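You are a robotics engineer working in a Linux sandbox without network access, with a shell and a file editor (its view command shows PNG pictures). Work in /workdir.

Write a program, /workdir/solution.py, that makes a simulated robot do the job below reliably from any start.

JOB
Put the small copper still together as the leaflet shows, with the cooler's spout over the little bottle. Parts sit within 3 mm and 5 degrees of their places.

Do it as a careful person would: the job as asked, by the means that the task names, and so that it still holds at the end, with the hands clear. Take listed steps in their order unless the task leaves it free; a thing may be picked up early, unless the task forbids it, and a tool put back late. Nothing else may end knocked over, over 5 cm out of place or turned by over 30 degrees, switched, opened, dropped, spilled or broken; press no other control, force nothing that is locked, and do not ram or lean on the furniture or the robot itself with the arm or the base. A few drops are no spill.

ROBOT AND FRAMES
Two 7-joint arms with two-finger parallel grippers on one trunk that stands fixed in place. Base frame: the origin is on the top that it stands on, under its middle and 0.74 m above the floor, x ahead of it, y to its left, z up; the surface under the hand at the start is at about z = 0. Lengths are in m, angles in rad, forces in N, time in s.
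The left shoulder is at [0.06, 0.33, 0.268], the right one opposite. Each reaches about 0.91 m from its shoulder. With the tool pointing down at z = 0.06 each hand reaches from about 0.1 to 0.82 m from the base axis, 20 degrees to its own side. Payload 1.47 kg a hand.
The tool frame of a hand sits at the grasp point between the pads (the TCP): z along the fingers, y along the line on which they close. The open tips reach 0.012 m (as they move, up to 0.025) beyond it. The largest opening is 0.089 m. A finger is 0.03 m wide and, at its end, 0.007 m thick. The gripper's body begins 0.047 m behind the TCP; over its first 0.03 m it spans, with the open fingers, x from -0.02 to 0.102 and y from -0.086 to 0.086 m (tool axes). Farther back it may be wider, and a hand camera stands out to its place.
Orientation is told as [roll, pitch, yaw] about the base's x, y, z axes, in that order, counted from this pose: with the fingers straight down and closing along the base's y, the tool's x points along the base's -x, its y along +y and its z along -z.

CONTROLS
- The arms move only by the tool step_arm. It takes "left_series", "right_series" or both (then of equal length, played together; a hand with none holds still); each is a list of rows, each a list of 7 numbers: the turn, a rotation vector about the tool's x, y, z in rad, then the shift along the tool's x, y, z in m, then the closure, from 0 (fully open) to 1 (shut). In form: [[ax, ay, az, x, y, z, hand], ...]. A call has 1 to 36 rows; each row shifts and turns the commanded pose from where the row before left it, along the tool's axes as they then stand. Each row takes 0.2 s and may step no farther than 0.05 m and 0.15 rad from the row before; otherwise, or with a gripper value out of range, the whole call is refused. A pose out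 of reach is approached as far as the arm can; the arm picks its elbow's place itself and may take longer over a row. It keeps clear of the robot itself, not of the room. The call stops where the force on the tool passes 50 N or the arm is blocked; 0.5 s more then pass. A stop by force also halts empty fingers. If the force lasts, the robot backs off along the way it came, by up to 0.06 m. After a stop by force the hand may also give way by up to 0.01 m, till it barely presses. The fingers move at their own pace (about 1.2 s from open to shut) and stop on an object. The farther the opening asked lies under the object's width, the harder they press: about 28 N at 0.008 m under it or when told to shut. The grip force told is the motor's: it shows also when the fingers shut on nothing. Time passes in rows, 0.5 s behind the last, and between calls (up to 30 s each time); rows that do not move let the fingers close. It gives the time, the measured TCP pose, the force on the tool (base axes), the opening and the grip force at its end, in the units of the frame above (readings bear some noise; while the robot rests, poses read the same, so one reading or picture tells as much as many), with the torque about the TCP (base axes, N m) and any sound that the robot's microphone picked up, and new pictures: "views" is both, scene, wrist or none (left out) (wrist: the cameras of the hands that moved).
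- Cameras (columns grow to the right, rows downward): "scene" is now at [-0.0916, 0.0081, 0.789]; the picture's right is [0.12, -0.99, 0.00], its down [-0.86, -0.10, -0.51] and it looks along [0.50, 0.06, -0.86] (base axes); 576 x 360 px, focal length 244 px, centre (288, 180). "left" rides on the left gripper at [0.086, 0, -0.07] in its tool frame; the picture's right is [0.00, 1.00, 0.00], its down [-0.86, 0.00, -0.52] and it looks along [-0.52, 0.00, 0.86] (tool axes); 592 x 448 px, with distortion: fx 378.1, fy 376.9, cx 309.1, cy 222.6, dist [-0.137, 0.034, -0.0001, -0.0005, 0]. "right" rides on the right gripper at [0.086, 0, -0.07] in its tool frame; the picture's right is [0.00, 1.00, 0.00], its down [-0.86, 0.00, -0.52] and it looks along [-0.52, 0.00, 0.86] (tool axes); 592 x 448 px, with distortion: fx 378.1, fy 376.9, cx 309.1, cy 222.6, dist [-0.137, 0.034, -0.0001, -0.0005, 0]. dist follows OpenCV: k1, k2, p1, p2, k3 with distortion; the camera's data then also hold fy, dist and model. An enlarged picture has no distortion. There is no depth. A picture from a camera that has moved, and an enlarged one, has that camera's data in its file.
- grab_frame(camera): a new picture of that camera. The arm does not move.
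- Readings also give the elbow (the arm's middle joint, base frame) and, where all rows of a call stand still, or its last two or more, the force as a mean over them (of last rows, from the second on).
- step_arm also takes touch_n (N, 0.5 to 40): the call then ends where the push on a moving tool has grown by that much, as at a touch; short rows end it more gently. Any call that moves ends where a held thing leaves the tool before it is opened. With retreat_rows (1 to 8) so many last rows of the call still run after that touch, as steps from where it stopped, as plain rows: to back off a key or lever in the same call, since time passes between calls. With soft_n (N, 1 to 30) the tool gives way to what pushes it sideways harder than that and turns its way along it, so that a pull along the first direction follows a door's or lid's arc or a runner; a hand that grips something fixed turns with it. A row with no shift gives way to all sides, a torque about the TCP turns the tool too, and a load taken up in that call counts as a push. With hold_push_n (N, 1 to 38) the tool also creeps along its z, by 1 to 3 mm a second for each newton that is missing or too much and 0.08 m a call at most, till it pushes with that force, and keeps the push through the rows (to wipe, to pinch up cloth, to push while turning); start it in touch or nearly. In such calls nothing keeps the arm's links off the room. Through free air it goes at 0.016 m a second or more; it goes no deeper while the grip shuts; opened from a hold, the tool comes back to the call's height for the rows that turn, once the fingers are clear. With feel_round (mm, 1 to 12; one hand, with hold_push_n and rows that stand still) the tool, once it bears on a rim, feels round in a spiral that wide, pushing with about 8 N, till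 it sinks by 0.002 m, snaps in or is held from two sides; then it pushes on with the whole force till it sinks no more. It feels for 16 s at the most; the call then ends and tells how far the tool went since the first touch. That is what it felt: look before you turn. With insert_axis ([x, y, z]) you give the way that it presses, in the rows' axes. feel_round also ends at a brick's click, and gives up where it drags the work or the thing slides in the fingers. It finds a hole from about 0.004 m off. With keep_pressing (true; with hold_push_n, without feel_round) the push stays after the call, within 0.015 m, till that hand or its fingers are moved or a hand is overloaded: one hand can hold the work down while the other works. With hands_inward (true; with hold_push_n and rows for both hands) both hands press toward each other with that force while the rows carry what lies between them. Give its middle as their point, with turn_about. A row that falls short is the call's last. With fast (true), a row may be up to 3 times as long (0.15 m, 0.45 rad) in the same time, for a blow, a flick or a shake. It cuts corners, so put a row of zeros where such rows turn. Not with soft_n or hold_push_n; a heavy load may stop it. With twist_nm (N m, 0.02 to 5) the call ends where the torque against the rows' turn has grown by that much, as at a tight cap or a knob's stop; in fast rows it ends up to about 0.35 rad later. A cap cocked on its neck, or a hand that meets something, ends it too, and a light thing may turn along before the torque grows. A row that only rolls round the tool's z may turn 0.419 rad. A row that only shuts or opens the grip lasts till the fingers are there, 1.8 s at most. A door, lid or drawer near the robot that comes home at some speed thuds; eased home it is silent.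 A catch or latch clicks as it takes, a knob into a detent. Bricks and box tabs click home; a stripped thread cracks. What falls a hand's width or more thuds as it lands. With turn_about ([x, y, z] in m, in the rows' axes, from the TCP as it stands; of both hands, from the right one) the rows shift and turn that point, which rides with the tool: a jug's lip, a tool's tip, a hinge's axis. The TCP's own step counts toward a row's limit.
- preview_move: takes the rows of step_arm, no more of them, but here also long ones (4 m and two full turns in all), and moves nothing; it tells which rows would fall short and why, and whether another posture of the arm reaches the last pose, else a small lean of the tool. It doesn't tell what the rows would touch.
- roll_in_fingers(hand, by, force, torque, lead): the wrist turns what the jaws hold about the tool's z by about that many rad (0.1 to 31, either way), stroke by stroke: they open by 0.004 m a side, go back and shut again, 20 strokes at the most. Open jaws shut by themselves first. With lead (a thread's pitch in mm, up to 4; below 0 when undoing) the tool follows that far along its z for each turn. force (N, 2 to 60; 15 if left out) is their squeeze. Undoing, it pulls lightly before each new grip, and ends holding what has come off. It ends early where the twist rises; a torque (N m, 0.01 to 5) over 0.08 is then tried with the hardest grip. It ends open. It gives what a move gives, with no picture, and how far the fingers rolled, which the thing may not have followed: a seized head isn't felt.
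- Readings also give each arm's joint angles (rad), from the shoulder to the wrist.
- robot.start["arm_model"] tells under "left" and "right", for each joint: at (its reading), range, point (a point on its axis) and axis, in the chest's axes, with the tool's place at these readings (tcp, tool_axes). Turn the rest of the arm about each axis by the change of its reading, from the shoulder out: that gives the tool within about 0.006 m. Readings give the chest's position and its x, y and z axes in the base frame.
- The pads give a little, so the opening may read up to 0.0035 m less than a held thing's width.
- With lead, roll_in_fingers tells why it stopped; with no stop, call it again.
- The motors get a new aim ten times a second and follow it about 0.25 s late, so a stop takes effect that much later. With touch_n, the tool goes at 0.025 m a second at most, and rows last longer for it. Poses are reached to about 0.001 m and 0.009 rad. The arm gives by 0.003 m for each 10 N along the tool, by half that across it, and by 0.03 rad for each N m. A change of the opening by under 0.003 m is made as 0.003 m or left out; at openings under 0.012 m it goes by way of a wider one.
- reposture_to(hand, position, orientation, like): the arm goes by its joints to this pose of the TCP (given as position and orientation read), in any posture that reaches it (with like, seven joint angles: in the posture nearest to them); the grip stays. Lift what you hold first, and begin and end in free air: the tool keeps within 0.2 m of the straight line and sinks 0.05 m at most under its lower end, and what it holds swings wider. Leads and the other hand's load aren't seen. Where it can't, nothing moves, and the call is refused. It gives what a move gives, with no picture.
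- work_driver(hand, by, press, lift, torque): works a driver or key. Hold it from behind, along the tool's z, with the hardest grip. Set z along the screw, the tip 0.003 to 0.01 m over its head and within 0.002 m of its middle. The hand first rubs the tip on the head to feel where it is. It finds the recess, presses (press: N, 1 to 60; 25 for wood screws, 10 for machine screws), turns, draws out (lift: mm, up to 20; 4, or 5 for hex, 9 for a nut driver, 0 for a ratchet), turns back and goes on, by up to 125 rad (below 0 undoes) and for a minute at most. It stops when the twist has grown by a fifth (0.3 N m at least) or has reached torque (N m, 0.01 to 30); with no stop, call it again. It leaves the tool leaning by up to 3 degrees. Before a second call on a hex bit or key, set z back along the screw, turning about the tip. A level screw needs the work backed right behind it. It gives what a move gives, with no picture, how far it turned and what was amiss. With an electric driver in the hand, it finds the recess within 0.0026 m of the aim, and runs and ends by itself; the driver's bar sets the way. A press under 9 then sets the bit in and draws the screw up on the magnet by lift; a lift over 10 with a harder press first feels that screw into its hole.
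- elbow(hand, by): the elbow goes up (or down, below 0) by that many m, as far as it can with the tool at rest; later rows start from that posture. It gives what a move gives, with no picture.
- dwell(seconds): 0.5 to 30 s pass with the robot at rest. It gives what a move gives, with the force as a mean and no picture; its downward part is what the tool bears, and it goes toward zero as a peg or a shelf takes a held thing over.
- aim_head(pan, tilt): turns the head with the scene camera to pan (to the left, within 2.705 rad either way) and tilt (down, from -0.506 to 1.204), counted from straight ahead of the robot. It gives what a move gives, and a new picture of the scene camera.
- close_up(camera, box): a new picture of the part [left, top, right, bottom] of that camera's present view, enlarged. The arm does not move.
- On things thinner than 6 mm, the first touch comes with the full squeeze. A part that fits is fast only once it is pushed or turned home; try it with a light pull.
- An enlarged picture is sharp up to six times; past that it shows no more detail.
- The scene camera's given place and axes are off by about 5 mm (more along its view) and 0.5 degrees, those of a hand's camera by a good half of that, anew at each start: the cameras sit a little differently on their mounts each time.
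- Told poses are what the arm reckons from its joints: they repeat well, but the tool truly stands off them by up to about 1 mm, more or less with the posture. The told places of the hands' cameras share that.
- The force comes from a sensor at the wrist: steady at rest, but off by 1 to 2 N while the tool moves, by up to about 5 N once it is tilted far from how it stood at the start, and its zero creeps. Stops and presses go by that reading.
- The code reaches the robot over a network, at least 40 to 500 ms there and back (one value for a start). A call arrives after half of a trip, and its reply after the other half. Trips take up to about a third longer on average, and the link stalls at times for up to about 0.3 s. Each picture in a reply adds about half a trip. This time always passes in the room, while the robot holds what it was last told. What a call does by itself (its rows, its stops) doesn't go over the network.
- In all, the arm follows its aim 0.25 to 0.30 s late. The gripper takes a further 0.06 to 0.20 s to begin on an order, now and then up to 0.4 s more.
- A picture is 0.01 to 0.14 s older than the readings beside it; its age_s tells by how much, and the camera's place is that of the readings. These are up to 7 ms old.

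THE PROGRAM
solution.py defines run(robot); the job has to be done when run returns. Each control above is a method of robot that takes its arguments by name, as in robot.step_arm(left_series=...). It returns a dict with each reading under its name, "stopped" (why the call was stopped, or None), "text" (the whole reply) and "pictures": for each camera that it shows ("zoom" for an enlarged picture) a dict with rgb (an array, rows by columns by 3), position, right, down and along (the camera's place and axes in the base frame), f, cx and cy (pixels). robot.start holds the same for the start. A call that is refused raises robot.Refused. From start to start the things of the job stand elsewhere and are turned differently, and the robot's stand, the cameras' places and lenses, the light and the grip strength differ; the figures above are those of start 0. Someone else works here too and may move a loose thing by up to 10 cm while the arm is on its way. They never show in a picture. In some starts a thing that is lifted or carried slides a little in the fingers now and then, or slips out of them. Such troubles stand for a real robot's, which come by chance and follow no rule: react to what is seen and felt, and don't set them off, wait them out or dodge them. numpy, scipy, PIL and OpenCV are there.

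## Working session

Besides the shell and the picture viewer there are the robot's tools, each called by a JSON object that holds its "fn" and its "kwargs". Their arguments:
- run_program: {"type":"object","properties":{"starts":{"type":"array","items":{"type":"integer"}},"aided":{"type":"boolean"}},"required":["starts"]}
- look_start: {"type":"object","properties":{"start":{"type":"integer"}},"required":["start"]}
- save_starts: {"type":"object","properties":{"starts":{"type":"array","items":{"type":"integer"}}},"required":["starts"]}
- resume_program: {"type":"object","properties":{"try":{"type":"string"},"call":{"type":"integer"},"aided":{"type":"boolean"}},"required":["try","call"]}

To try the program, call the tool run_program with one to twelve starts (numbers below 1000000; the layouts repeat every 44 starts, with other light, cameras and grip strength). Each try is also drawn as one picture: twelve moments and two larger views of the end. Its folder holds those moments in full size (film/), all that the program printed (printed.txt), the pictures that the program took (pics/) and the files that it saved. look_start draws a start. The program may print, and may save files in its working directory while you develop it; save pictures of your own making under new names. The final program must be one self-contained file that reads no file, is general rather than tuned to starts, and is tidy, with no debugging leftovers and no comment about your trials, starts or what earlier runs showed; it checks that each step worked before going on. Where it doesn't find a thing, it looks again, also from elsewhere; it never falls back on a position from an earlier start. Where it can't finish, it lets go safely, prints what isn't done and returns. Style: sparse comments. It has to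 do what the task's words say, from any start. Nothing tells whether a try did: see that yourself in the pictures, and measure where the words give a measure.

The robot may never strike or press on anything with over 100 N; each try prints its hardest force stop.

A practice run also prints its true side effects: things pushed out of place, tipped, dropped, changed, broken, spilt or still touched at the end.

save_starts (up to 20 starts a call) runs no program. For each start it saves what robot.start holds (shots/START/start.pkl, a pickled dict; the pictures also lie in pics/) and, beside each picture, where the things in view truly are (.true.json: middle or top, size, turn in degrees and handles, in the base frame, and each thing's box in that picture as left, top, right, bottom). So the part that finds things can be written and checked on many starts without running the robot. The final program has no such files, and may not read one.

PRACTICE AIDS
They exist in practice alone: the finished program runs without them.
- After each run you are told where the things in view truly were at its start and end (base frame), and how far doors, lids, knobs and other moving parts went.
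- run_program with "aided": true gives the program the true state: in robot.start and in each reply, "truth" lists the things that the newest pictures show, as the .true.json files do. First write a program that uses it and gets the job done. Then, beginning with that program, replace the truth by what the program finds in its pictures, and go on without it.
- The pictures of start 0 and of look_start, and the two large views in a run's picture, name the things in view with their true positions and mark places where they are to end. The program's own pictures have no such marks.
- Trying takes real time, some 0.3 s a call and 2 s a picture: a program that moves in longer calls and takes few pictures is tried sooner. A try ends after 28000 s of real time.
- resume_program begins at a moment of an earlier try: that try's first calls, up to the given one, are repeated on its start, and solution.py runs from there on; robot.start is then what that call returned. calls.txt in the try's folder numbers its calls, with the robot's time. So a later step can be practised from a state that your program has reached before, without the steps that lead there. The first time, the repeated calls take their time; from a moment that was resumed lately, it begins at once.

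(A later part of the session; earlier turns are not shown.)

```bash
cd /workdir; cat src/a_geometry.py src/b_models.py
```

```text
"""Puts the small copper still together in the order of its leaflet."""
from contextlib import suppress
from copy import copy
from dataclasses import dataclass
from functools import cached_property, lru_cache
from itertools import islice, product

import cv2
import numpy as np
from scipy.ndimage import gaussian_filter, maximum_filter
from scipy.spatial.distance import cdist
from scipy.spatial.transform import Rotation

MM = 0.001
UP = np.array([0.0, 0.0, 1.0])
DOWNWARD = np.diag([-1.0, 1.0, -1.0])


# ---------------------------------------------------------------- frames

def unit(v):
    v = np.asarray(v, float)
    return v / np.maximum(np.linalg.norm(v, axis=-1, keepdims=True), 1e-12)


def rot(vector):
    return Rotation.from_rotvec(vector).as_matrix()


def rotvec(matrix):
    return Rotation.from_matrix(matrix).as_rotvec()


def frame(position=(0, 0, 0), axes=np.eye(3)):
    position, axes = np.asarray(position, float), np.asarray(axes, float)
    out = np.zeros(np.broadcast_shapes(position.shape[:-1], axes.shape[:-2]) + (4, 4))
    out[..., :3, :3], out[..., :3, 3], out[..., 3, 3] = axes, position, 1
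    return out


def apply(pose, points):
    return np.asarray(points) @ np.swapaxes(pose[..., :3, :3], -1, -2) + (
        pose[:3, 3] if pose.ndim == 2 else pose[..., None, :3, 3])


def inverse(pose):
    back = np.swapaxes(pose[..., :3, :3], -1, -2)
    return frame(-(back @ pose[..., :3, 3:])[..., 0], back)


def shifted(pose, by):
    return frame(pose[..., :3, 3] + by, pose[..., :3, :3])


def spin(angle):
    return frame(axes=rot(np.multiply.outer(angle, UP)))


def swing(a, b):
    """The smallest rotation that takes direction a to direction b."""
    axis = np.cross(a, b)
    sine = np.linalg.norm(axis, axis=-1, keepdims=True)
    axis = np.where(sine < 1e-9, [1.0, 0, 0], unit(axis))
    return rot(axis * np.arctan2(sine, np.sum(a * b, axis=-1, keepdims=True)))


def angle_between(a, b):
    return np.arccos(np.clip(np.sum(unit(a) * unit(b), axis=-1), -1, 1))


def apart(a, b):
    """Distance and angle between two poses."""
    return np.linalg.norm(a[:3, 3] - b[:3, 3]), np.linalg.norm(rotvec(a[:3, :3].T @ b[:3, :3]))


def wrap(angle):
    return (angle + np.pi) % (2 * np.pi) - np.pi


def heading(v):
    return np.arctan2(v[..., 1], v[..., 0])


def around(angle):
    return np.stack([np.cos(angle), np.sin(angle), np.zeros_like(angle)], -1)


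def to_polyline(points, corners):
    """Distance of points to each piece of a polyline."""
    start, along = corners[:-1], np.diff(corners, axis=0)
    offset = points[..., None, :] - start
    share = np.clip(np.sum(offset * along, -1) / np.sum(along ** 2, -1), 0, 1)
    return np.linalg.norm(offset - share[..., None] * along, axis=-1)


def lattice(*axes):
    return np.stack(np.meshgrid(*axes, indexing="ij"), -1)


def ramp(x, low, high):
    return np.clip((x - low) / (high - low), 0, 1)


def spaced(a, b, pitch):
    count = max(1, int(round(np.linalg.norm(b - a) / pitch)))
    return a + np.outer((np.arange(count) + 0.5) / count, b - a)


# ---------------------------------------------------------------- solids
# Each gives its signed distance, balls (x, y, z, radius) that stand for it in collision checks, and its edges as
# seen from an eye: points, tangents and outward normals.

class Lathe:
    """Solid of revolution. The outline (r, z in mm) runs counterclockwise; paint has a letter for each piece."""
    CELL = 0.4 * MM

    def __init__(self, outline, paint, at=(0, 0, 0)):
        self.outline = np.array(outline, float) * MM
        self.paint, self.at = paint, np.array(at, float) * MM
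        along = unit(np.diff(self.outline, axis=0))
        self.normals = np.stack([along[:, 1], -along[:, 0]], -1)
        self.low = np.array([0, self.outline[:, 1].min() - 8 * MM])
        self.high = self.outline.max(0) + 8 * MM
        self.field = None
        reach = np.array([self.outline[:, 0].max()] * 2)
        self.bounds = self.at + [[*-reach, self.outline[:, 1].min()], [*reach, self.outline[:, 1].max()]]

    def _cells(self, points):
        if self.field is None:
            grid = lattice(*[np.arange(a, b + 2 * self.CELL, self.CELL) for a, b in zip(self.low, self.high)])
            gaps = to_polyline(grid, self.outline)
            corners = np.round((self.outline - self.low)[:, ::-1] / self.CELL * 16).astype(np.int32)
            inside = cv2.fillPoly(np.zeros(grid.shape[:2], np.uint8), [corners], 1, shift=4)
            self.field = np.where(inside, -1, 1) * gaps.min(-1)
            self.letters = np.array(list(self.paint))[gaps.argmin(-1)]
        p = points - self.at
        r, z = np.hypot(p[..., 0], p[..., 1]), p[..., 2]
        rc, zc = np.minimum(r, self.high[0]), np.clip(z, self.low[1], self.high[1])
        cells = (rc / self.CELL + 0.5).astype(int), ((zc - self.low[1]) / self.CELL + 0.5).astype(int)
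        return cells, np.hypot(r - rc, z - zc)

    def distance(self, points):
        cells, beyond = self._cells(points)
        return self.field[cells] + beyond

    def colour(self, points):
        cells, _ = self._cells(points)
        return self.letters[cells]

    def balls(self):
        rings = np.concatenate([self.outline] + [spaced(a, b, 12 * MM) for a, b in zip(self.outline, self.outline[1:])
                                                 if np.linalg.norm(b - a) > 14 * MM])
        points = [r * around(np.linspace(0, 2 * np.pi, int(r * 600) + 1, endpoint=False)) + z * UP for r, z in rings]
        return np.pad(np.concatenate(points) + self.at, ((0, 0), (0, 1)))

    def edges(self, eye, pitch):
        eye = eye - self.at
        span, bearing = max(np.hypot(*eye[:2]), 1e-6), heading(eye)
        ends, normals = self.outline, self.normals
        found = []
        for a, b, (nr, nz) in zip(ends[:-1], ends[1:], normals):
            cosine = (nr * a[0] - nz * (eye[2] - a[1])) / (nr * span) if nr > 1e-3 else 2
            if abs(cosine) < 1 and np.linalg.norm(b - a) > 2.5 * MM:
                rz = spaced(a, b, pitch)
                for side in (-1, 1):
                    out = around(bearing + side * np.arccos(cosine))
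                    found.append((rz @ [out, UP], np.tile(unit(b - a) @ [out, UP], (len(rz), 1)),
                                  np.tile(nr * out + nz * UP, (len(rz), 1))))
        closed = ends[0, 0] > 0
        for i in range(0 if closed else 1, len(ends) - 1):
            (r, z), before, after = ends[i], normals[i - 1], normals[i]
            out = around(np.linspace(0, 2 * np.pi, max(8, int(2 * np.pi * r / pitch)), endpoint=False))
            points = r * out + z * UP
            faces = [np.sum((n[0] * out + n[1] * UP) * (eye - points), -1) > 0 for n in (before, after)]
            crease = before @ after < 0.6 or self.paint[i - 1] != self.paint[i]
            keep = (faces[0] != faces[1]) | (faces[0] & crease)
            mean = unit(before + after)
            found.append((points[keep], np.cross(UP, out[keep]), mean[0] * out[keep] + mean[1] * UP))
        points, tangents, outward = map(np.concatenate, zip(*found))
        return points + self.at, tangents, outward


class Tube:
    def __init__(self, centre_line, radius, paint):
        self.line, self.radius, self.paint = np.array(centre_line, float) * MM, radius * MM, paint
        self.bounds = np.array([self.line.min(0) - self.radius, self.line.max(0) + self.radius])

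    def distance(self, points):
        gap = to_polyline(points, self.line).min(-1) - self.radius
        for end, inner in (self.line[:2], self.line[:-3:-1]):
            past = (points - end) @ unit(end - inner)
            near = np.linalg.norm(points - end, axis=-1) < 2 * self.radius
            gap = np.where(near, np.maximum(gap, past), gap)
        return gap

    def colour(self, points):
        return np.full(points.shape[:-1], self.paint)

    def samples(self, pitch):
        runs = [spaced(a, b, pitch) for a, b in zip(self.line[:-1], self.line[1:])]
        along = np.repeat(unit(np.diff(self.line, axis=0)), [len(r) for r in runs], axis=0)
        return np.concatenate(runs), along

    def balls(self):
        return np.pad(self.samples(self.radius)[0], ((0, 0), (0, 1)), constant_values=self.radius)

    def edges(self, eye, pitch):
        centres, along = self.samples(pitch)
        side = unit(np.cross(along, eye - centres))
        found = [(centres + s * self.radius * side, along, s * side) for s in (-1, 1)]
        for end, inner in (self.line[:2], self.line[:-3:-1]):
            axis = unit(end - inner)
            count = max(8, int(4 * np.pi * self.radius / pitch))
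            out = around(np.linspace(0, 2 * np.pi, count, endpoint=False)) @ swing(UP, axis).T
            out = out[(out @ (eye - end) > 0) | (axis @ (eye - end) > 0)]
            found.append((end + self.radius * out, np.cross(axis, out), unit(out + axis)))
        return tuple(map(np.concatenate, zip(*found)))


class Block:
    """Box between two corners (mm), with round wells (x, y, radius, floor height) sunk from its top."""

    def __init__(self, low, high, paint="w", wells=()):
        self.bounds, self.paint = np.array([low, high], float) * MM, paint
        self.wells = np.array(wells, float).reshape(-1, 4) * MM

    def distance(self, points):
        q = np.abs(points - self.bounds.mean(0)) - np.diff(self.bounds, axis=0)[0] / 2
        gap = np.linalg.norm(np.maximum(q, 0), axis=-1) + np.minimum(q.max(-1), 0)
        for x, y, radius, floor in self.wells:
            within = radius - np.hypot(points[..., 0] - x, points[..., 1] - y)
            gap = np.maximum(gap, np.minimum(within, points[..., 2] - floor))
        return gap

    def colour(self, points):
        return np.full(points.shape[:-1], self.paint)

    def balls(self):
        radius = min(np.ptp(self.bounds, axis=0).min() / 2, 12 * MM)
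        pitch = max(1.5 * radius, 8 * MM)
        grid = lattice(*[np.linspace(a, b, int(np.ceil((b - a - 1e-6) / pitch)) + 1)
                         for a, b in zip(self.bounds[0] + radius, self.bounds[1] - radius)])
        return np.pad(grid.reshape(-1, 3), ((0, 0), (0, 1)), constant_values=radius)

    def edges(self, eye, pitch):
        (x0, y0, _), (x1, y1, top) = self.bounds
        ring = np.array([[x0, y0, top], [x1, y0, top], [x1, y1, top], [x0, y1, top], [x0, y0, top]])
        found = []
        for a, b in zip(ring[:-1], ring[1:]):
            points, along = spaced(a, b, 2 * pitch), unit(b - a)
            found.append((points, np.tile(along, (len(points), 1)),
                          np.tile(unit(np.cross(along, UP) + UP), (len(points), 1))))
        for x, y, radius, _ in self.wells:
            rim = min([top] + [w[3] for w in self.wells if w[2] > radius and np.hypot(w[0] - x, w[1] - y) < radius])
            out = around(np.linspace(0, 2 * np.pi, int(2 * np.pi * radius / pitch), endpoint=False))
            found.append(([x, y, rim] + radius * out, np.cross(UP, out), unit(UP - out)))
        return tuple(map(np.concatenate, zip(*found)))


class Balls:
    def __init__(self, balls):
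        self.centres, self.radii = balls[:, :3], balls[:, 3]
        self.bounds = np.array([(self.centres - balls[:, 3:]).min(0), (self.centres + balls[:, 3:]).max(0)])

    def distance(self, points):
        gaps = cdist(points.reshape(-1, 3), self.centres) - self.radii
        return gaps.min(-1).reshape(points.shape[:-1])

    def balls(self):
        return np.column_stack([self.centres, self.radii])


class Shape:
    def __init__(self, *solids):
        self.solids = solids
        corners = np.concatenate([s.bounds for s in solids])
        self.bounds = np.array([corners.min(0), corners.max(0)])
        self.middle = self.bounds.mean(0)
        self.radius = np.linalg.norm(self.bounds[1] - self.middle)

    def distance(self, points):
        return np.min([s.distance(points) for s in self.solids], axis=0)

    def colour(self, points):
        nearest = np.argmin([s.distance(points) for s in self.solids], axis=0)
        return np.choose(nearest, [s.colour(points) for s in self.solids])

    @cached_property
    def balls(self):
        return np.concatenate([s.balls() for s in self.solids])

    def edges(self, eye, pitch):
        return tuple(map(np.concatenate, zip(*[s.edges(eye, pitch) for s in self.solids])))

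    def blocks(self, points, eye):
        """Which of the points this shape hides from the eye."""
        hidden = np.zeros(len(points), bool)
        rays = eye - points
        rays[np.abs(rays) < 1e-9] = 1e-9
        for solid in self.solids:
            cuts = (solid.bounds[:, None] - points) / rays
            enter, leave = np.maximum(cuts.min(0).max(-1), 0), np.minimum(cuts.max(0).min(-1), 1)
            cross = np.flatnonzero((enter < leave) & ~hidden)
            if len(cross):
                steps = np.linspace(enter[cross], leave[cross], 40 if isinstance(solid, Lathe) else 20)
                hidden[cross] = solid.distance(points[cross] + steps[..., None] * rays[cross]).min(0) < -0.1 * MM
        return hidden


# ---------------------------------------------------------------- the kit (mm)
# Paints: c copper, b brass, k black, u blue, v lavender, w wood or anything else.

BOARD_TOP, PLATE_TOP = 12, 34
FIRE_WELL, BOTTLE_WELL, CUP = (4.6, 59.9), (-36.3, -70.1), (21.9, -70.1)

# The stand's frame lies on the table under its middle, with x along its short side, from the bottle to the cup.
STAND = Shape(
    Block((-61.8, -114.8, BOARD_TOP), (61.8, 114.8, PLATE_TOP),
          wells=[(*FIRE_WELL, 29.5, 24), (*FIRE_WELL, 18.1, 18), (*BOTTLE_WELL, 14.8, 24)]),
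    Lathe([(0, 34), (20, 34), (20, 39), (11.5, 47), (15, 80), (11.5, 104), (18, 112), (18, 119), (31.9, 119),
           (31.9, 131.8), (29.8, 131.8), (28.5, 122), (0, 122)], "wwwwwwwbbbbb", (*CUP, 0)))
BOARD = Shape(Block((-115.5, -360, 0), (134.5, 360, BOARD_TOP)))
TABLE = np.array([[-400, -570], [285, 580]]) * MM
FURNITURE = Shape(Block((-800, -1000, -100), (900, 1000, 0)), Block((286, 10, 0), (900, 600, 100)),
                  Block((264, 0, 92), (900, 600, 138)), Block((480, -1000, 0), (900, 1000, 500)))
HOLDER = Shape(Block((69, -331, BOARD_TOP), (102, -171, 42.5)),
               Lathe([(0, 42), (10, 42), (10, 64), (0, 64)], "www", (85, -184, 0)))

# The leaflet stands like a tent. Its frame lies in the middle of its front foot.
LEAFLET_FACE, LEAFLET_BACK = Shape(Block((0, -212, 0), (40, 212, 283))), Shape(Block((96, -212, 0), (195, 212, 267)))
LEAFLET_LEAN = frame(axes=rot([0, 0.35, 0]))

# The robot's own fixed parts, in the base frame.
TRUNK = Shape(Lathe([(0, 0), (52, 0), (52, 100), (0, 100)], "www"), Block((-40, -30, 60), (62, 30, 140)),
              *[Lathe([(0, 0), (65, 0), (65, 12), (50, 20), (52, 150), (66, 200), (66, 300), (0, 320)], "w" * 7,
                      (60, y, 0)) for y in (-330, 330)])
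MAST = Shape(Block((-130, -35, 100), (15, 35, 300)), Block((-180, -35, 300), (-40, 35, 850)))
ROBOT = (TRUNK, np.eye(4)), (MAST, np.eye(4))


def bend(centre, radius, start, end, plane):
    angles = np.radians(np.linspace(start, end, 6))
    return list(np.array(centre) + radius * np.stack([np.cos(angles), np.sin(angles)], -1) @ np.array(plane))


class Part:
    """hue is the paint that gives it away; grips are the round stretches (radius, from z, to z) to hold it by, and
    spans (x, from z, to z) the places where the fingers can close along its z instead."""

    def __init__(self, name, hue, grips, *solids, spans=()):
        self.name, self.hue, self.grips, self.spans = name, hue, np.array(grips) * MM, np.array(spans) * MM
        self.shape, self.body = Shape(*solids), Shape(solids[0])
        self.round = len(solids) == 1
        self.paints = sorted(set("".join(s.paint for s in solids)) - {"w"})


XZ = [(1, 0, 0), (0, 0, 1)]
BURNER = Part("burner", "b", [(5, 28.5, 35.8), (17.5, 2, 22)], Lathe(
    [(0, 0), (15.7, 0), (17.5, 2), (17.5, 21.8), (9, 28), (5, 28), (5, 35.8), (2.4, 35.8), (1.9, 43.4), (0, 43.4)],
    "bbbbbbbww"))
DRUM = Part("drum", "k", [(28.8, 2, 55)], Lathe(
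    [(25.9, 0), (27.3, 0), (28.8, 2), (28.8, 55.2), (25.9, 55.2), (25.9, 0)], "kkkkk"))
BOILER = Part("boiler", "c", [(26.5, 62, 83.5), (24.8, 0, 6.5)], Lathe(
    [(0, 0), (23.3, 0), (24.8, 2), (24.8, 6.5), (32.5, 6.5), (41, 16.5), (44.3, 28.5), (46.2, 29.5), (46.2, 32.5),
     (44.5, 33.5), (43.2, 44.5), (35, 56), (26.5, 61.5), (26.5, 83.6), (24.6, 83.6), (23.5, 81), (23.5, 61.5),
     (0, 61.5)], "ccccccbbbcccccccc"))
COLUMN = Part("column", "cv", [(26.5, 11, 52)], Lathe(
    [(0, 0), (21, 0), (22.5, 2), (22.5, 11), (26.5, 11), (26.5, 36), (26.5, 52), (24.6, 52), (23.5, 49),
     (23.5, 38), (0, 38)], "bbbbbccccv"))
HEAD = Part("head", "c", [(9, 58.5, 74), (28.9, 20, 32)], Lathe(
    [(0, 0), (21, 0), (22.5, 2), (22.5, 11), (26.4, 11), (28.9, 20.5), (28.9, 32), (22.8, 45.5), (9, 58.2), (9, 74),
     (6.8, 74), (5.5, 71), (5.5, 58), (0, 58)], "ccccccccbbbbc"), spans=[(0, 0, 74)])
BOTTLE = Part("bottle", "u", [(14, 2, 39.5), (8, 51, 60)], Lathe(
    [(0, 0), (12.3, 0), (14, 2), (14, 39.5), (8, 51), (8, 60), (6, 60), (6, 48), (0, 48)], "uuuuuuuu"),
    spans=[(0, 0, 60)])
COOLER = Part("cooler", "c", [(27.2, 2, 79), (9, 80, 96)], Lathe(
    [(0, 0), (25.4, 0), (27.2, 2), (27.2, 36.3), (28, 38), (27.2, 39.7), (27.2, 69.3), (28, 71), (27.2, 72.7),
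     (27.2, 79.2), (8.8, 79.2), (8.8, 96.2), (6.8, 96.2), (5.8, 93), (5.8, 80), (0, 80)], "cccbbcbbccbbbbc"),
    Tube([(26, 0, 25.3), *bend((48, 0, 13.4), 10, 87, 0, XZ), (58, 0, 3)], 2.5, "b"))
# The pipe's z runs along its handle toward the short leg, and its legs point along x.
PIPE = Part("pipe", "c", [(9, -22, 22)], Lathe([(0, -22.2), (9, -22.2), (9, 22.2), (0, 22.2)], "www"),
            Tube([(88, 0, -65.7), *bend((24.5, 0, -41.2), 24.5, 270, 180, XZ),
                  *bend((24.5, 0, 41.2), 24.5, 180, 90, XZ), (51, 0, 65.7)], 4.2, "c"),
            spans=[(38, 61.5, 69.9), (38, -69.9, -61.5), (55, -69.9, -61.5)])
PARTS = (BURNER, DRUM, BOILER, COLUMN, HEAD, BOTTLE, COOLER, PIPE)

SOCKET_DEPTH, SHORT_LEG = 0.017, 0.051
ALLOWED_GAP, ALLOWED_ANGLE = 3 * MM, np.radians(5)


def pipe_between(short_end, long_end):
    """The pipe's pose with its legs at two points, the short one's height deciding."""
    along = unit((short_end - long_end) * [1, 1, 0])
    return frame((short_end + long_end) / 2 * [1, 1, 0] + (short_end[2] + SHORT_LEG) * UP,
                 np.column_stack([-UP, np.cross(along, -UP), along]))


def on_stand(spot, height):
    return frame(np.array([*spot, height]) * MM)


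SEATS = {BURNER: on_stand(FIRE_WELL, 18), DRUM: on_stand(FIRE_WELL, 24), BOILER: on_stand(FIRE_WELL, 70),
         COLUMN: on_stand(FIRE_WELL, 142), HEAD: on_stand(FIRE_WELL, 182.3), BOTTLE: on_stand(BOTTLE_WELL, 24),
         COOLER: on_stand(CUP, 122) @ spin(np.pi)}
SEATS[PIPE] = pipe_between(SEATS[HEAD][:3, 3] + (0.074 - SOCKET_DEPTH) * UP, SEATS[COOLER][:3, 3])
PIPE_IN_HOLDER = pipe_between(np.array([84.5, -184.3, 49.5]) * MM, np.array([84.5, -315.7, 12]) * MM)
BENEATH = {DRUM: BURNER, BOILER: DRUM, COLUMN: BOILER, HEAD: COLUMN}


def fingertip(width):
    """How far the tips reach beyond the TCP at an opening."""
    return np.sqrt(0.055 ** 2 - (0.0355 - (0.089 - width) / 2) ** 2) - 0.030


@lru_cache(200)
def gripper(width, margin=0):
    half, tip = width / 2 / MM, fingertip(width) / MM
    corners = [((-22, -52, -80), (22, 52, -47)), ((-40, -54, -160), (40, 54, -80))]
    for side in (-1, 1):
        for x, inner, outer, back, front in ((16, 0, 7, 45, 0), (10, 6, 13.5, 47, 8), (16, -2, 21, 74, 44),
                                             (13, 11, 46, 99, 56)):
            y = sorted((side * (half + inner), side * (half + outer)))
            corners.append(((-x, y[0], tip - back), (x, y[1], tip - front)))
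    return Shape(*[Block(np.subtract(low, margin), np.add(high, margin)) for low, high in corners])


CAMERA = Shape(Block((66, -26, -104), (112, 26, -50)), Block((35, -16, -135), (95, 16, -85)))
FULL_OPENING, GAPE = 0.089, 0.008


@lru_cache(200)
def hand_balls(width):
    """The hand with its fingers on a thing of that width, and opened to take it."""
    opened = gripper(min(width + GAPE, FULL_OPENING))
    balls = np.concatenate([gripper(width).balls, Shape(*opened.solids[2:]).balls, CAMERA.balls])
    balls[:, 3] += 4 * MM * (balls[:, 2] < -0.04)
    return balls
```

```bash
cd /workdir; cat src/c_edges.py src/d_search.py
```

```text
# ---------------------------------------------------------------- pictures and edge fitting

PAINTS = "cbkuvw"
GAMMA = 2.2
LINEAR = ((np.arange(256, dtype=np.float32) + 10) / 255) ** GAMMA


class View:
    """An undistorted picture, with the camera's pose and the things known to stand in front of it."""

    def __init__(self, camera, picture, mount, masks=()):
        self.camera, self.picture, self.mount, self.masks = camera, picture, mount, list(masks)
        self.rgb = np.asarray(picture["rgb"], np.uint8)
        self.told = frame(picture["position"], Rotation.from_matrix(
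            np.array([picture["right"], picture["down"], picture["along"]]).T).as_matrix())
        self.f, self.centre = picture["f"], np.array([picture["cx"], picture["cy"]]) - 0.5
        self.size = np.array(self.rgb.shape[1::-1])
        self.cache = {}

    @property
    def pose(self):
        return self.told @ self.mount[self.camera]

    @property
    def eye(self):
        return self.pose[:3, 3]

    def remounted(self, mount):
        view = copy(self)
        view.mount = mount
        return view

    def masked(self, *things):
        return View(self.camera, self.picture, self.mount, self.masks + list(things))

    def pixels(self, local):
        return self.centre + self.f * local[..., :2] / np.maximum(local[..., 2:], 1e-3)

    def project(self, points):
        return self.pixels(apply(inverse(self.pose), points))

    def contains(self, pixels, margin=0):
        return np.all((pixels >= margin) & (pixels <= self.size - 1 - margin), -1)

    def on_plane(self, pixels, height):
        rays = np.concatenate([(pixels - self.centre) / self.f, np.ones_like(pixels[..., :1])], -1)
        rays = rays @ self.pose[:3, :3].T
        return self.eye + rays * (height - self.eye[2]) / np.minimum(rays[..., 2:], -1e-3)

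    def smooth(self, sigma):
        return cv2.GaussianBlur(self.rgb.astype(np.float32), (0, 0), sigma)

    def linear(self, sigma):
        """The smoothed picture in linear light, where bright things don't look larger than they are."""
        return cv2.GaussianBlur(LINEAR[self.rgb], (0, 0), sigma)

    @cached_property
    def clear(self):
        """1 where the picture shows the table or things on it, 0 where a mask covers them."""
        mask = np.ones(self.rgb.shape[:2], np.uint8)
        for shape, pose in self.masks:
            for solid in shape.solids:
                balls = Shape(solid).balls
                local = apply(inverse(self.pose) @ pose, balls[:, :3])
                front = local[:, 2] > balls[:, 3] + 0.01
                pixels, radii = self.pixels(local[front]), 2 + 1.2 * self.f * balls[front, 3] / local[front, 2]
                for pixel, radius in zip(pixels, radii):
                    cv2.circle(mask, pixel.astype(int), int(radius), 0, -1)
                if front.any() and not isinstance(solid, Balls):
                    cv2.fillConvexPoly(mask, cv2.convexHull(pixels.astype(np.int32)), 0)
        return mask

    def paints(self):
        """How much each pixel looks like each paint, judged against the wood around it."""
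        spots = self.on_plane(lattice(np.arange(0, self.size[0], 4), np.arange(0, self.size[1], 4)), 0)
        table = np.all(np.abs(spots[..., :2] - (0.3, 0.05)) < (0.3, 0.55), -1).T & (self.clear[::4, ::4] > 0)
        wood = np.median(self.rgb[::4, ::4][table | (table.mean() < 0.05)], axis=0).astype(np.float32)
        red, light, blue = np.moveaxis(np.log((self.smooth(0.7) + 8) / (wood + 8)), -1, 0)
        red, blue = red - light, blue - light
        warm = red + 0.25 * light
        copper = ramp(warm, 0.1, 0.25)
        lavender = ramp(blue, 0.35, 0.65) * ramp(red, -0.3, -0.1) * ramp(-light, 0, 0.5)
        return dict(c=copper, v=lavender, u=ramp(blue - red, 0.95, 1.15),
                    b=ramp(0.3 * light - blue, 0.1, 0.3) * ramp(-warm, -0.35, -0.2),
                    k=ramp(-light, 0.6, 1.1) * (1 - copper), p=ramp(blue - red, 0.35, 0.55) * ramp(light, -0.1, 0.2))

    def slopes(self):
        """Edge strength of each pixel, for edges that run in each of eight directions."""
        image = self.smooth(0.9)
        dx, dy = (cv2.Sobel(image, -1, *order, ksize=1) for order in ((1, 0), (0, 1)))
        across = np.array([np.linalg.norm(dy * np.cos(a) - dx * np.sin(a), axis=-1)
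                           for a in np.arange(8, dtype=np.float32) * np.pi / 8])
        strength = np.maximum(across - 1.5 * np.roll(across, 4, 0), 0) / (4 + 0.06 * np.linalg.norm(image, axis=-1))
        return strength ** 2 / (strength ** 2 + 1)

    def layers(self, blur):
        """Edge and paint maps in one stack, with edges widened by blur pixels and an empty border."""
        if not self.cache:
            paints = self.paints()
            maps = [*self.slopes(), *(paints[c] for c in PAINTS[:-1]), np.ones_like(self.clear)]
            self.cache[0] = np.array([255 * layer for layer in maps]).astype(np.uint8)
        if blur not in self.cache:
            stack = self.cache[0].copy()
            kernel = cv2.getStructuringElement(cv2.MORPH_ELLIPSE, (2 * (blur // 2) + 1,) * 2)
            stack[:8] = [cv2.GaussianBlur(cv2.dilate(slope, kernel), (0, 0), 0.5 * blur) for slope in stack[:8]]
            self.cache[blur] = np.pad(stack * self.clear, ((0, 0), (1, 1), (1, 1)))
        return self.cache[blur]

    def hidden(self, points, others=()):
        out = np.zeros(len(points), bool)
        for shape, pose in self.masks + list(others):
            back = inverse(pose)
            out |= shape.blocks(apply(back, points), apply(back, self.eye))
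        return out


def nudge(x):
    return frame(x[:3], rot(x[3:6]))


def visible_edges(view, shape, pose, others, count):
    """Points on a shape's edges that a view shows, with their tangents, in the shape's frame."""
    eye = apply(inverse(pose), view.eye)
    points, tangents, outward = shape.edges(eye, min(shape.radius, 0.15) * 12 / count)
    keep = view.contains(view.project(apply(pose, points)), 4)
    points, tangents, lifted = points[keep], tangents[keep], (points + 0.7 * MM * outward)[keep]
    keep = ~shape.blocks(lifted, eye)
    keep[keep] = ~view.hidden(apply(pose, lifted[keep]), others)
    return points[keep], tangents[keep]


def edge_profiles(view, pixels, normals, step, half):
    """How strongly the colour changes across each edge point, at 2 * half + 1 offsets along its normal."""
    offsets = np.arange(-half - 1, half + 2) * step
    image = view.linear(0.7 if step < 1.5 else 1.2 if step < 3 else 2.0)
    line = pixels[:, None] + offsets[:, None] * normals[:, None]
    strips = []
    for side in (-1.5, 0, 1.5):
        at = (line + side * step * normals[:, None, ::-1] * [1, -1]).astype(np.float32)
        strips.append(cv2.remap(image, at[..., 0], at[..., 1], cv2.INTER_LINEAR, borderMode=cv2.BORDER_REPLICATE))
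    mean = np.mean(strips, axis=0)
    across = np.linalg.norm(mean[:, 2:] - mean[:, :-2], axis=-1)
    lengthwise = np.linalg.norm(strips[2] - strips[0], axis=-1)[:, 1:-1]
    level = cv2.blur(np.linalg.norm(mean[:, 1:-1], axis=-1), (2 * int(6 / step) + 1, 1))
    return np.maximum(across - 0.5 * lengthwise, 0) / (level * (0.11 + 0.028 * level ** (-1 / GAMMA)))


def align(sights, spread, reaches, prior=None, start=None, count=300):
    """Adjusts parameters until modelled edges lie on edges in the pictures.

    sights(x) lists (view, shape, pose, other things in the way) for parameters x. spread is how far each may be off,
    reaches how far (m) each round searches, and prior pulls them to zero. Returns x and the share of edges found
    in each sight.
    """
    spread = np.asarray(spread, float)
    x = np.zeros(len(spread)) if start is None else np.array(start, float)
    pull = 1 / np.asarray(10 * spread if prior is None else prior, float)
    random = np.random.default_rng(0)
    half, support = 12, np.zeros(len(sights(x)))
    for reach in reaches:
        trials = [sights(x + 0.02 * d) for d in np.diag(spread)]
        jacobians, profiles, steps, owners = [], [], [], []
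        for i, (view, shape, pose, others) in enumerate(sights(x)):
            points, tangents = visible_edges(view, shape, pose, others, count)
            if len(points) < 5:
                continue
            world = apply(pose, points)
            pixels = view.project(world)
            normals = unit(view.project(apply(pose, points + 1e-4 * tangents)) - pixels)[:, ::-1] * [1, -1]
            step = max(0.5, reach * view.f / np.linalg.norm(world - view.eye, axis=-1).mean() / half)
            moved = [trial[i][0].project(apply(trial[i][2], points)) - pixels for trial in trials]
            jacobians.append(np.sum(np.array(moved) * normals, -1).T / (0.02 * spread) / step)
            profiles.append(edge_profiles(view, pixels, normals, step, half))
            steps.append(np.full(len(points), step))
            owners.append(np.full(len(points), i))
        if sum(map(len, steps)) < 20:
            return x, 0 * support
        jacobian, profile, step, owner = map(np.concatenate, (jacobians, profiles, steps, owners))
        padded = np.pad(profile, ((0, 0), (1, 1)), constant_values=np.inf)
        before, after = padded[:, :-2], padded[:, 2:]
        peak = (profile > before) & (profile >= after)
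        strength = np.where(peak, profile ** 2 / (profile ** 2 + 1), 0)
        with np.errstate(invalid="ignore", divide="ignore"):
            vertex = (after - before) / (4 * profile - 2 * before - 2 * after)
        place = np.arange(-half, half + 1) + np.where(peak, vertex, 0)
        change = np.zeros(len(x))
        if reach > 1.5 * MM:
            change = consensus(strength, jacobian, spread * reach / reaches[0], x, pull, random)
        for width in (2.0, 1.5, 1.0, 1.0, 1.0):
            error = place - (jacobian @ change)[:, None]
            weight = strength * np.exp(-0.5 * (error / width) ** 2)
            weight /= weight.sum(1, keepdims=True) + 0.15
            trust = weight.sum(1) * 0.1 / width ** 2
            normal = jacobian.T @ (trust[:, None] * jacobian) + np.diag(pull ** 2)
            change += np.linalg.solve(normal, jacobian.T @ (np.sum(weight * error, 1) * 0.1 / width ** 2)
                                      - pull ** 2 * (x + change))
        x += change
        error = (place - (jacobian @ change)[:, None]) * step[:, None]
        found = np.max(strength * np.exp(-0.5 * (error / 1.2) ** 2), 1)
        support = np.bincount(owner, found, len(support)) / (np.bincount(owner, None, len(support)) + 5)
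    return x, support


def consensus(strength, jacobian, spread, x, pull, random):
    """The change of parameters that most edge points agree on, by narrowing random search."""
    half = strength.shape[1] // 2
    chosen = random.permutation(len(strength))[:500]
    strength, jacobian = strength[chosen].astype(np.float32), jacobian[chosen]
    mean, scatter = np.zeros(len(x)), np.diag(spread ** 2)
    for width in (2.0, 1.6, 1.3, 1.0, 1.0):
        table = np.pad(cv2.GaussianBlur(strength, (9, 1), width), ((0, 0), (1, 1)))
        changes = random.multivariate_normal(mean, scatter, 600, method="cholesky")
        changes[0] = mean
        cells = np.clip(np.rint(changes @ jacobian.T).astype(int) + half + 1, 0, 2 * half + 2)
        score = table[np.arange(len(table)), cells].mean(1) * width - 0.002 * np.sum(((x + changes) * pull) ** 2, 1)
        best = changes[np.argsort(-score)[:25]]
        mean, scatter = best[:6].mean(0), 0.8 * np.atleast_2d(np.cov(best.T)) + 0.1 * scatter
    return mean


def fit_pose(shape, pose, views, spread, reaches, others=(), prior=None, pivot=None):
    """Refines a pose from views. spread (3 shifts, 3 turns) is in the axes of pivot, the shape's middle by default."""
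    pivot = frame(apply(pose, shape.middle)) if pivot is None else pivot
    spread = np.asarray(spread, float)
    free = np.diag(spread)[spread > 0] > 0
    within = inverse(pivot) @ pose

    def placed(x):
        return pivot @ nudge(x @ free) @ within

    x, support = align(lambda x: [(view, shape, placed(x), others) for view in views], free @ spread, reaches,
                       None if prior is None else free @ np.asarray(prior, float))
    return placed(x), support


# ---------------------------------------------------------------- searching for parts

RIM, INSIDE, OUTSIDE = 60, 40, 24
STEP = np.radians(10)


@lru_cache(None)
def template(shape, polar, azimuth):
    """What a shape looks like from one side: edge points with tangents, painted points and points just beside it."""
    toward = np.sin(polar * STEP) * around(azimuth * STEP) + np.cos(polar * STEP) * UP
    eye = shape.middle + 0.4 * toward
    points, tangents, outward = shape.edges(eye, shape.radius / 12)
    keep = ~shape.blocks(points + 0.7 * MM * outward, eye)
    span = np.linspace(-1.2, 1.2, 30) * shape.radius
    rays = unit(shape.middle + lattice(span, span, [0]).reshape(-1, 3) @ swing(UP, toward).T - eye)
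    depth, nearest = np.full(len(rays), 0.4 - shape.radius), np.full(len(rays), np.inf)
    passing = np.zeros_like(rays)
    for _ in range(30):
        spots = eye + depth[:, None] * rays
        gap = shape.distance(spots)
        passing[gap < nearest], nearest = spots[gap < nearest], np.minimum(gap, nearest)
        depth += np.clip(gap, 0, 0.02)
    inside = passing[nearest < 0.5 * MM]
    inside = inside[shape.colour(inside) != "w"]
    outside = passing[(nearest > 2.5 * MM) & (nearest < 8 * MM)]

    def some(rows, count):
        return rows[np.random.default_rng(0).permutation(max(count, len(rows)))[:count] % len(rows)]

    inside = some(inside if len(inside) else points, INSIDE)
    return (np.concatenate([some(points[keep], RIM), inside, some(outside, OUTSIDE)]).astype(np.float32),
            some(tangents[keep], RIM).astype(np.float32), np.array([PAINTS.index(c) for c in shape.colour(inside)]))


def likeness(part, shape, poses, views, blur, others=()):
    """How well each pose of a shape explains the edges and colours in the views, and how much of it they show."""
    total, shown = np.zeros(len(poses)), np.zeros(len(poses))
    for view in views:
        local = inverse(view.pose) @ poses
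        near = np.flatnonzero(view.contains(view.pixels(apply(local, shape.middle[None])[:, 0]), -20))
        if not len(near):
            continue
        local = local[near]
        toward = unit(inverse(local)[:, :3, 3] - shape.middle)
        polar, azimuth = np.rint(angle_between(toward, UP) / STEP), np.rint(heading(toward) / STEP)
        if len(shape.solids) == 1:
            local, azimuth = local @ spin(heading(toward)), 0 * azimuth
        keys, index = np.unique(polar + 1j * azimuth, return_inverse=True)
        points, tangents, paints = (np.array(rows)[index] for rows in
                                    zip(*[template(shape, key.real, key.imag) for key in keys]))
        local = local.astype(np.float32)
        points, tangents = apply(local, points), tangents @ np.swapaxes(local[:, :3, :3], 1, 2)
        flat = points[..., :2] / np.maximum(points[..., 2:], 0.01)
        direction = np.rint(heading(tangents[..., :2] - flat[:, :RIM] * tangents[..., 2:]) * 8 / np.pi).astype(int) % 8
        column, row = (np.clip(flat[..., i] * view.f + (view.centre[i] + 1.5), 0, view.size[i] + 1).astype(int)
                       for i in (0, 1))
        stack = view.layers(blur).reshape(14, -1)
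        cells = row * (view.size[0] + 2) + column
        if others:
            cells[view.hidden(apply(view.pose, points.reshape(-1, 3)), others).reshape(cells.shape)] = 0
        rim, inside, outside = np.split(cells, [RIM, RIM + INSIDE], axis=1)
        spill = np.max([stack[8 + PAINTS.index(c)][outside] for c in part.paints], axis=0)
        total[near] += (stack[direction, rim].mean(1) + 0.5 * stack[8 + paints, inside].mean(1)
                        - 0.4 * spill.mean(1)) / 255
        shown[near] += stack[-1][cells].mean(1) / 255
    return total / (shown + 0.25), shown


def spout_likeness(pose, views):
    spout, values = COOLER.shape.solids[1], []
    for view in views:
        eye = apply(inverse(pose), view.eye)
        points, tangents, _ = spout.edges(eye, 1.5 * MM)
        pixels = view.project(apply(pose, points))
        keep = view.contains(pixels) & ~COOLER.body.blocks(points, eye)
        direction = np.rint(heading(view.project(apply(pose, points + MM * tangents)) - pixels) * 8 / np.pi)
        column, row = (pixels[keep] + 1.5).astype(int).T
        stack = view.layers(2)
        values.append([stack[direction[keep].astype(int) % 8, row, column].sum(), stack[-1, row, column].sum()])
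    found, shown = np.sum(values, axis=0)
    return found / (shown + 255 * 20)


def hints(part, views, count, region):
    """Places on the table where the views show a part's colours."""
    spots = lattice(*[np.arange(a, b, 0.005) for a, b in region.T], [0.02, 0.04, 0.06])
    total, shown = np.zeros(spots.shape[:3]), np.zeros(spots.shape[:3])
    for view in views:
        stack = view.layers(4)
        paint = stack[[8 + PAINTS.index(c) for c in part.hue]].max(0)
        column, row = np.moveaxis(np.clip(view.project(spots) + 1.5, 0, view.size + 1).astype(int), -1, 0)
        total += paint[row, column] / 255
        shown += stack[-1][row, column] / 255
    size = part.body.radius / 0.005
    share = total / (shown + 0.5)
    heat = (gaussian_filter(share, (0.4 * size,) * 2 + (0,)) - 0.7 * gaussian_filter(share, (size,) * 2 + (0,))).max(-1)
    peaks = np.flatnonzero((heat == maximum_filter(heat, 7)) & (heat > 0.03))
    return spots[:, :, 0].reshape(-1, 3)[peaks[np.argsort(-heat.flat[peaks])[:count]]]


def changed_places(before, after, count):
    """Places on the table where two views from the same place differ the most."""
    a, b = (np.log(view.smooth(1.5) + 8) for view in (before, after))
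    change = np.linalg.norm(a - b - np.median(a - b, axis=(0, 1)), axis=-1) * before.clear * after.clear
    spots = after.on_plane(lattice(*map(np.arange, after.size)), 0.03).transpose(1, 0, 2)
    heat = gaussian_filter(np.minimum(change, 0.5), 6) * np.all(np.abs(spots[..., :2] - (0.3, 0)) < (0.4, 0.7), -1)
    peaks = np.flatnonzero((heat == maximum_filter(heat, 25)) & (heat > 0.1))
    return spots.reshape(-1, 3)[peaks[np.argsort(-heat.flat[peaks])[:count]]]


def anneal(rate, poses, shift, turn, settle, random):
    """Climbs from a crowd of poses to the best few that differ. rate(poses, blur) scores them."""
    poses = settle(poses)
    scores, starts = rate(poses, 4), []
    while len(starts) < 4 and scores.max() > -1:
        starts.append(poses[scores.argmax()])
        scores[angle_between(poses[:, :3, 2], starts[-1][:3, 2]) < 0.6] = -1
    best = np.repeat(np.array(starts)[:, None], 4, axis=1)
    for scale, blur in ((1, 4), (0.7, 4), (0.5, 2), (0.35, 2), (0.25, 1), (0.15, 1)):
        crowd = np.tile(best, (1, 20, 1, 1))
        noise = random.normal(size=(2, crowd.size // 16, 3)) * scale * (np.arange(crowd.size // 16) % 80 >= 4)[:, None]
        flat = crowd.reshape(-1, 4, 4)
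        flat = settle(frame(flat[:, :3, 3] + noise[0] * shift, rot(noise[1] * turn) @ flat[:, :3, :3]))
        scores = rate(flat, blur).reshape(len(best), -1)
        order = np.argsort(-scores, axis=1)[:, :4]
        best = np.take_along_axis(flat.reshape(crowd.shape), order[..., None, None], axis=1)
    order = np.argsort(-scores.max(1))
    return best[order, 0], scores.max(1)[order]


def rested(shape, poses, ground):
    """The poses lowered or raised until the shape rests on the ground, a function of position."""
    points = apply(poses, shape.balls[:, :3])
    return shifted(poses, np.outer(np.max(ground(points) - points[..., 2] + shape.balls[:, 3], axis=1), UP))


def figure(part):
    """What the search goes by. The cooler's spout is looked for afterward."""
    return part.body if part is COOLER else part.shape


def end_for_end(part, pose):
    middle = part.body.middle - 8 * MM * UP * (part is COOLER)
    return pose @ frame(middle, rot([np.pi, 0, 0])) @ frame(-middle)


def oddness(pose):
    """A handicap for standing upside down: it is rare, and a plain underside matches too easily."""
    return 0.35 * (pose[2, 2] < -0.8)


def search_near(part, spot, views, ground, random):
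    """The best poses of a part that rests near a spot, with their scores."""
    shape, count = figure(part), 8000 if part is PIPE else 2800
    if part is PIPE:
        angles = random.normal(0, [0, 0.15, 0.3], (count, 3)) * random.uniform(0, 2, (count, 1)) + [0, np.pi / 2, 0]
        angles += np.column_stack([random.uniform(0, 7, count), np.zeros(count), random.choice([-1.5, 1.5], count)])
        axes = Rotation.from_euler("ZYZ", angles).as_matrix()
    else:
        lean = random.choice([0, 0, 0.4, 0.4, 0.8, 1.2, 1.57, 1.57, 1.57, 2, 2, 3], count)
        axes = rot(random.normal(lean, 0.08)[:, None] * around(random.uniform(0, 7, count)))
    centred = frame(-shape.middle)
    scatter = random.normal(size=(count, 3)) * (0.6 if part is PIPE else 0.17) * shape.radius

    def rate(poses, blur):
        return likeness(part, shape, poses @ centred, views, blur)[0]

    def settle(poses):
        return rested(shape, poses @ centred, ground) @ inverse(centred)

    poses, scores = anneal(rate, frame(spot + scatter, axes), 3 * MM, 0.15, settle, random)
    return list(zip(scores, poses @ centred))


def search_about(part, pose, views, random):
    """The best poses of a part near a given one, on whatever it may rest, with their scores."""
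    shape = figure(part)
    centred = frame(-shape.middle)
    noise = random.normal(size=(2, 1500, 3)) * random.uniform(0, 1, (1500, 1))
    crowd = frame(apply(pose, shape.middle) + 0.012 * noise[0], rot(0.3 * noise[1]) @ pose[:3, :3])
    poses, scores = anneal(lambda poses, blur: likeness(part, shape, poses @ centred, views, blur)[0],
                           crowd, 3 * MM, 0.1, lambda poses: poses, random)
    return list(zip(scores, poses @ centred))
```

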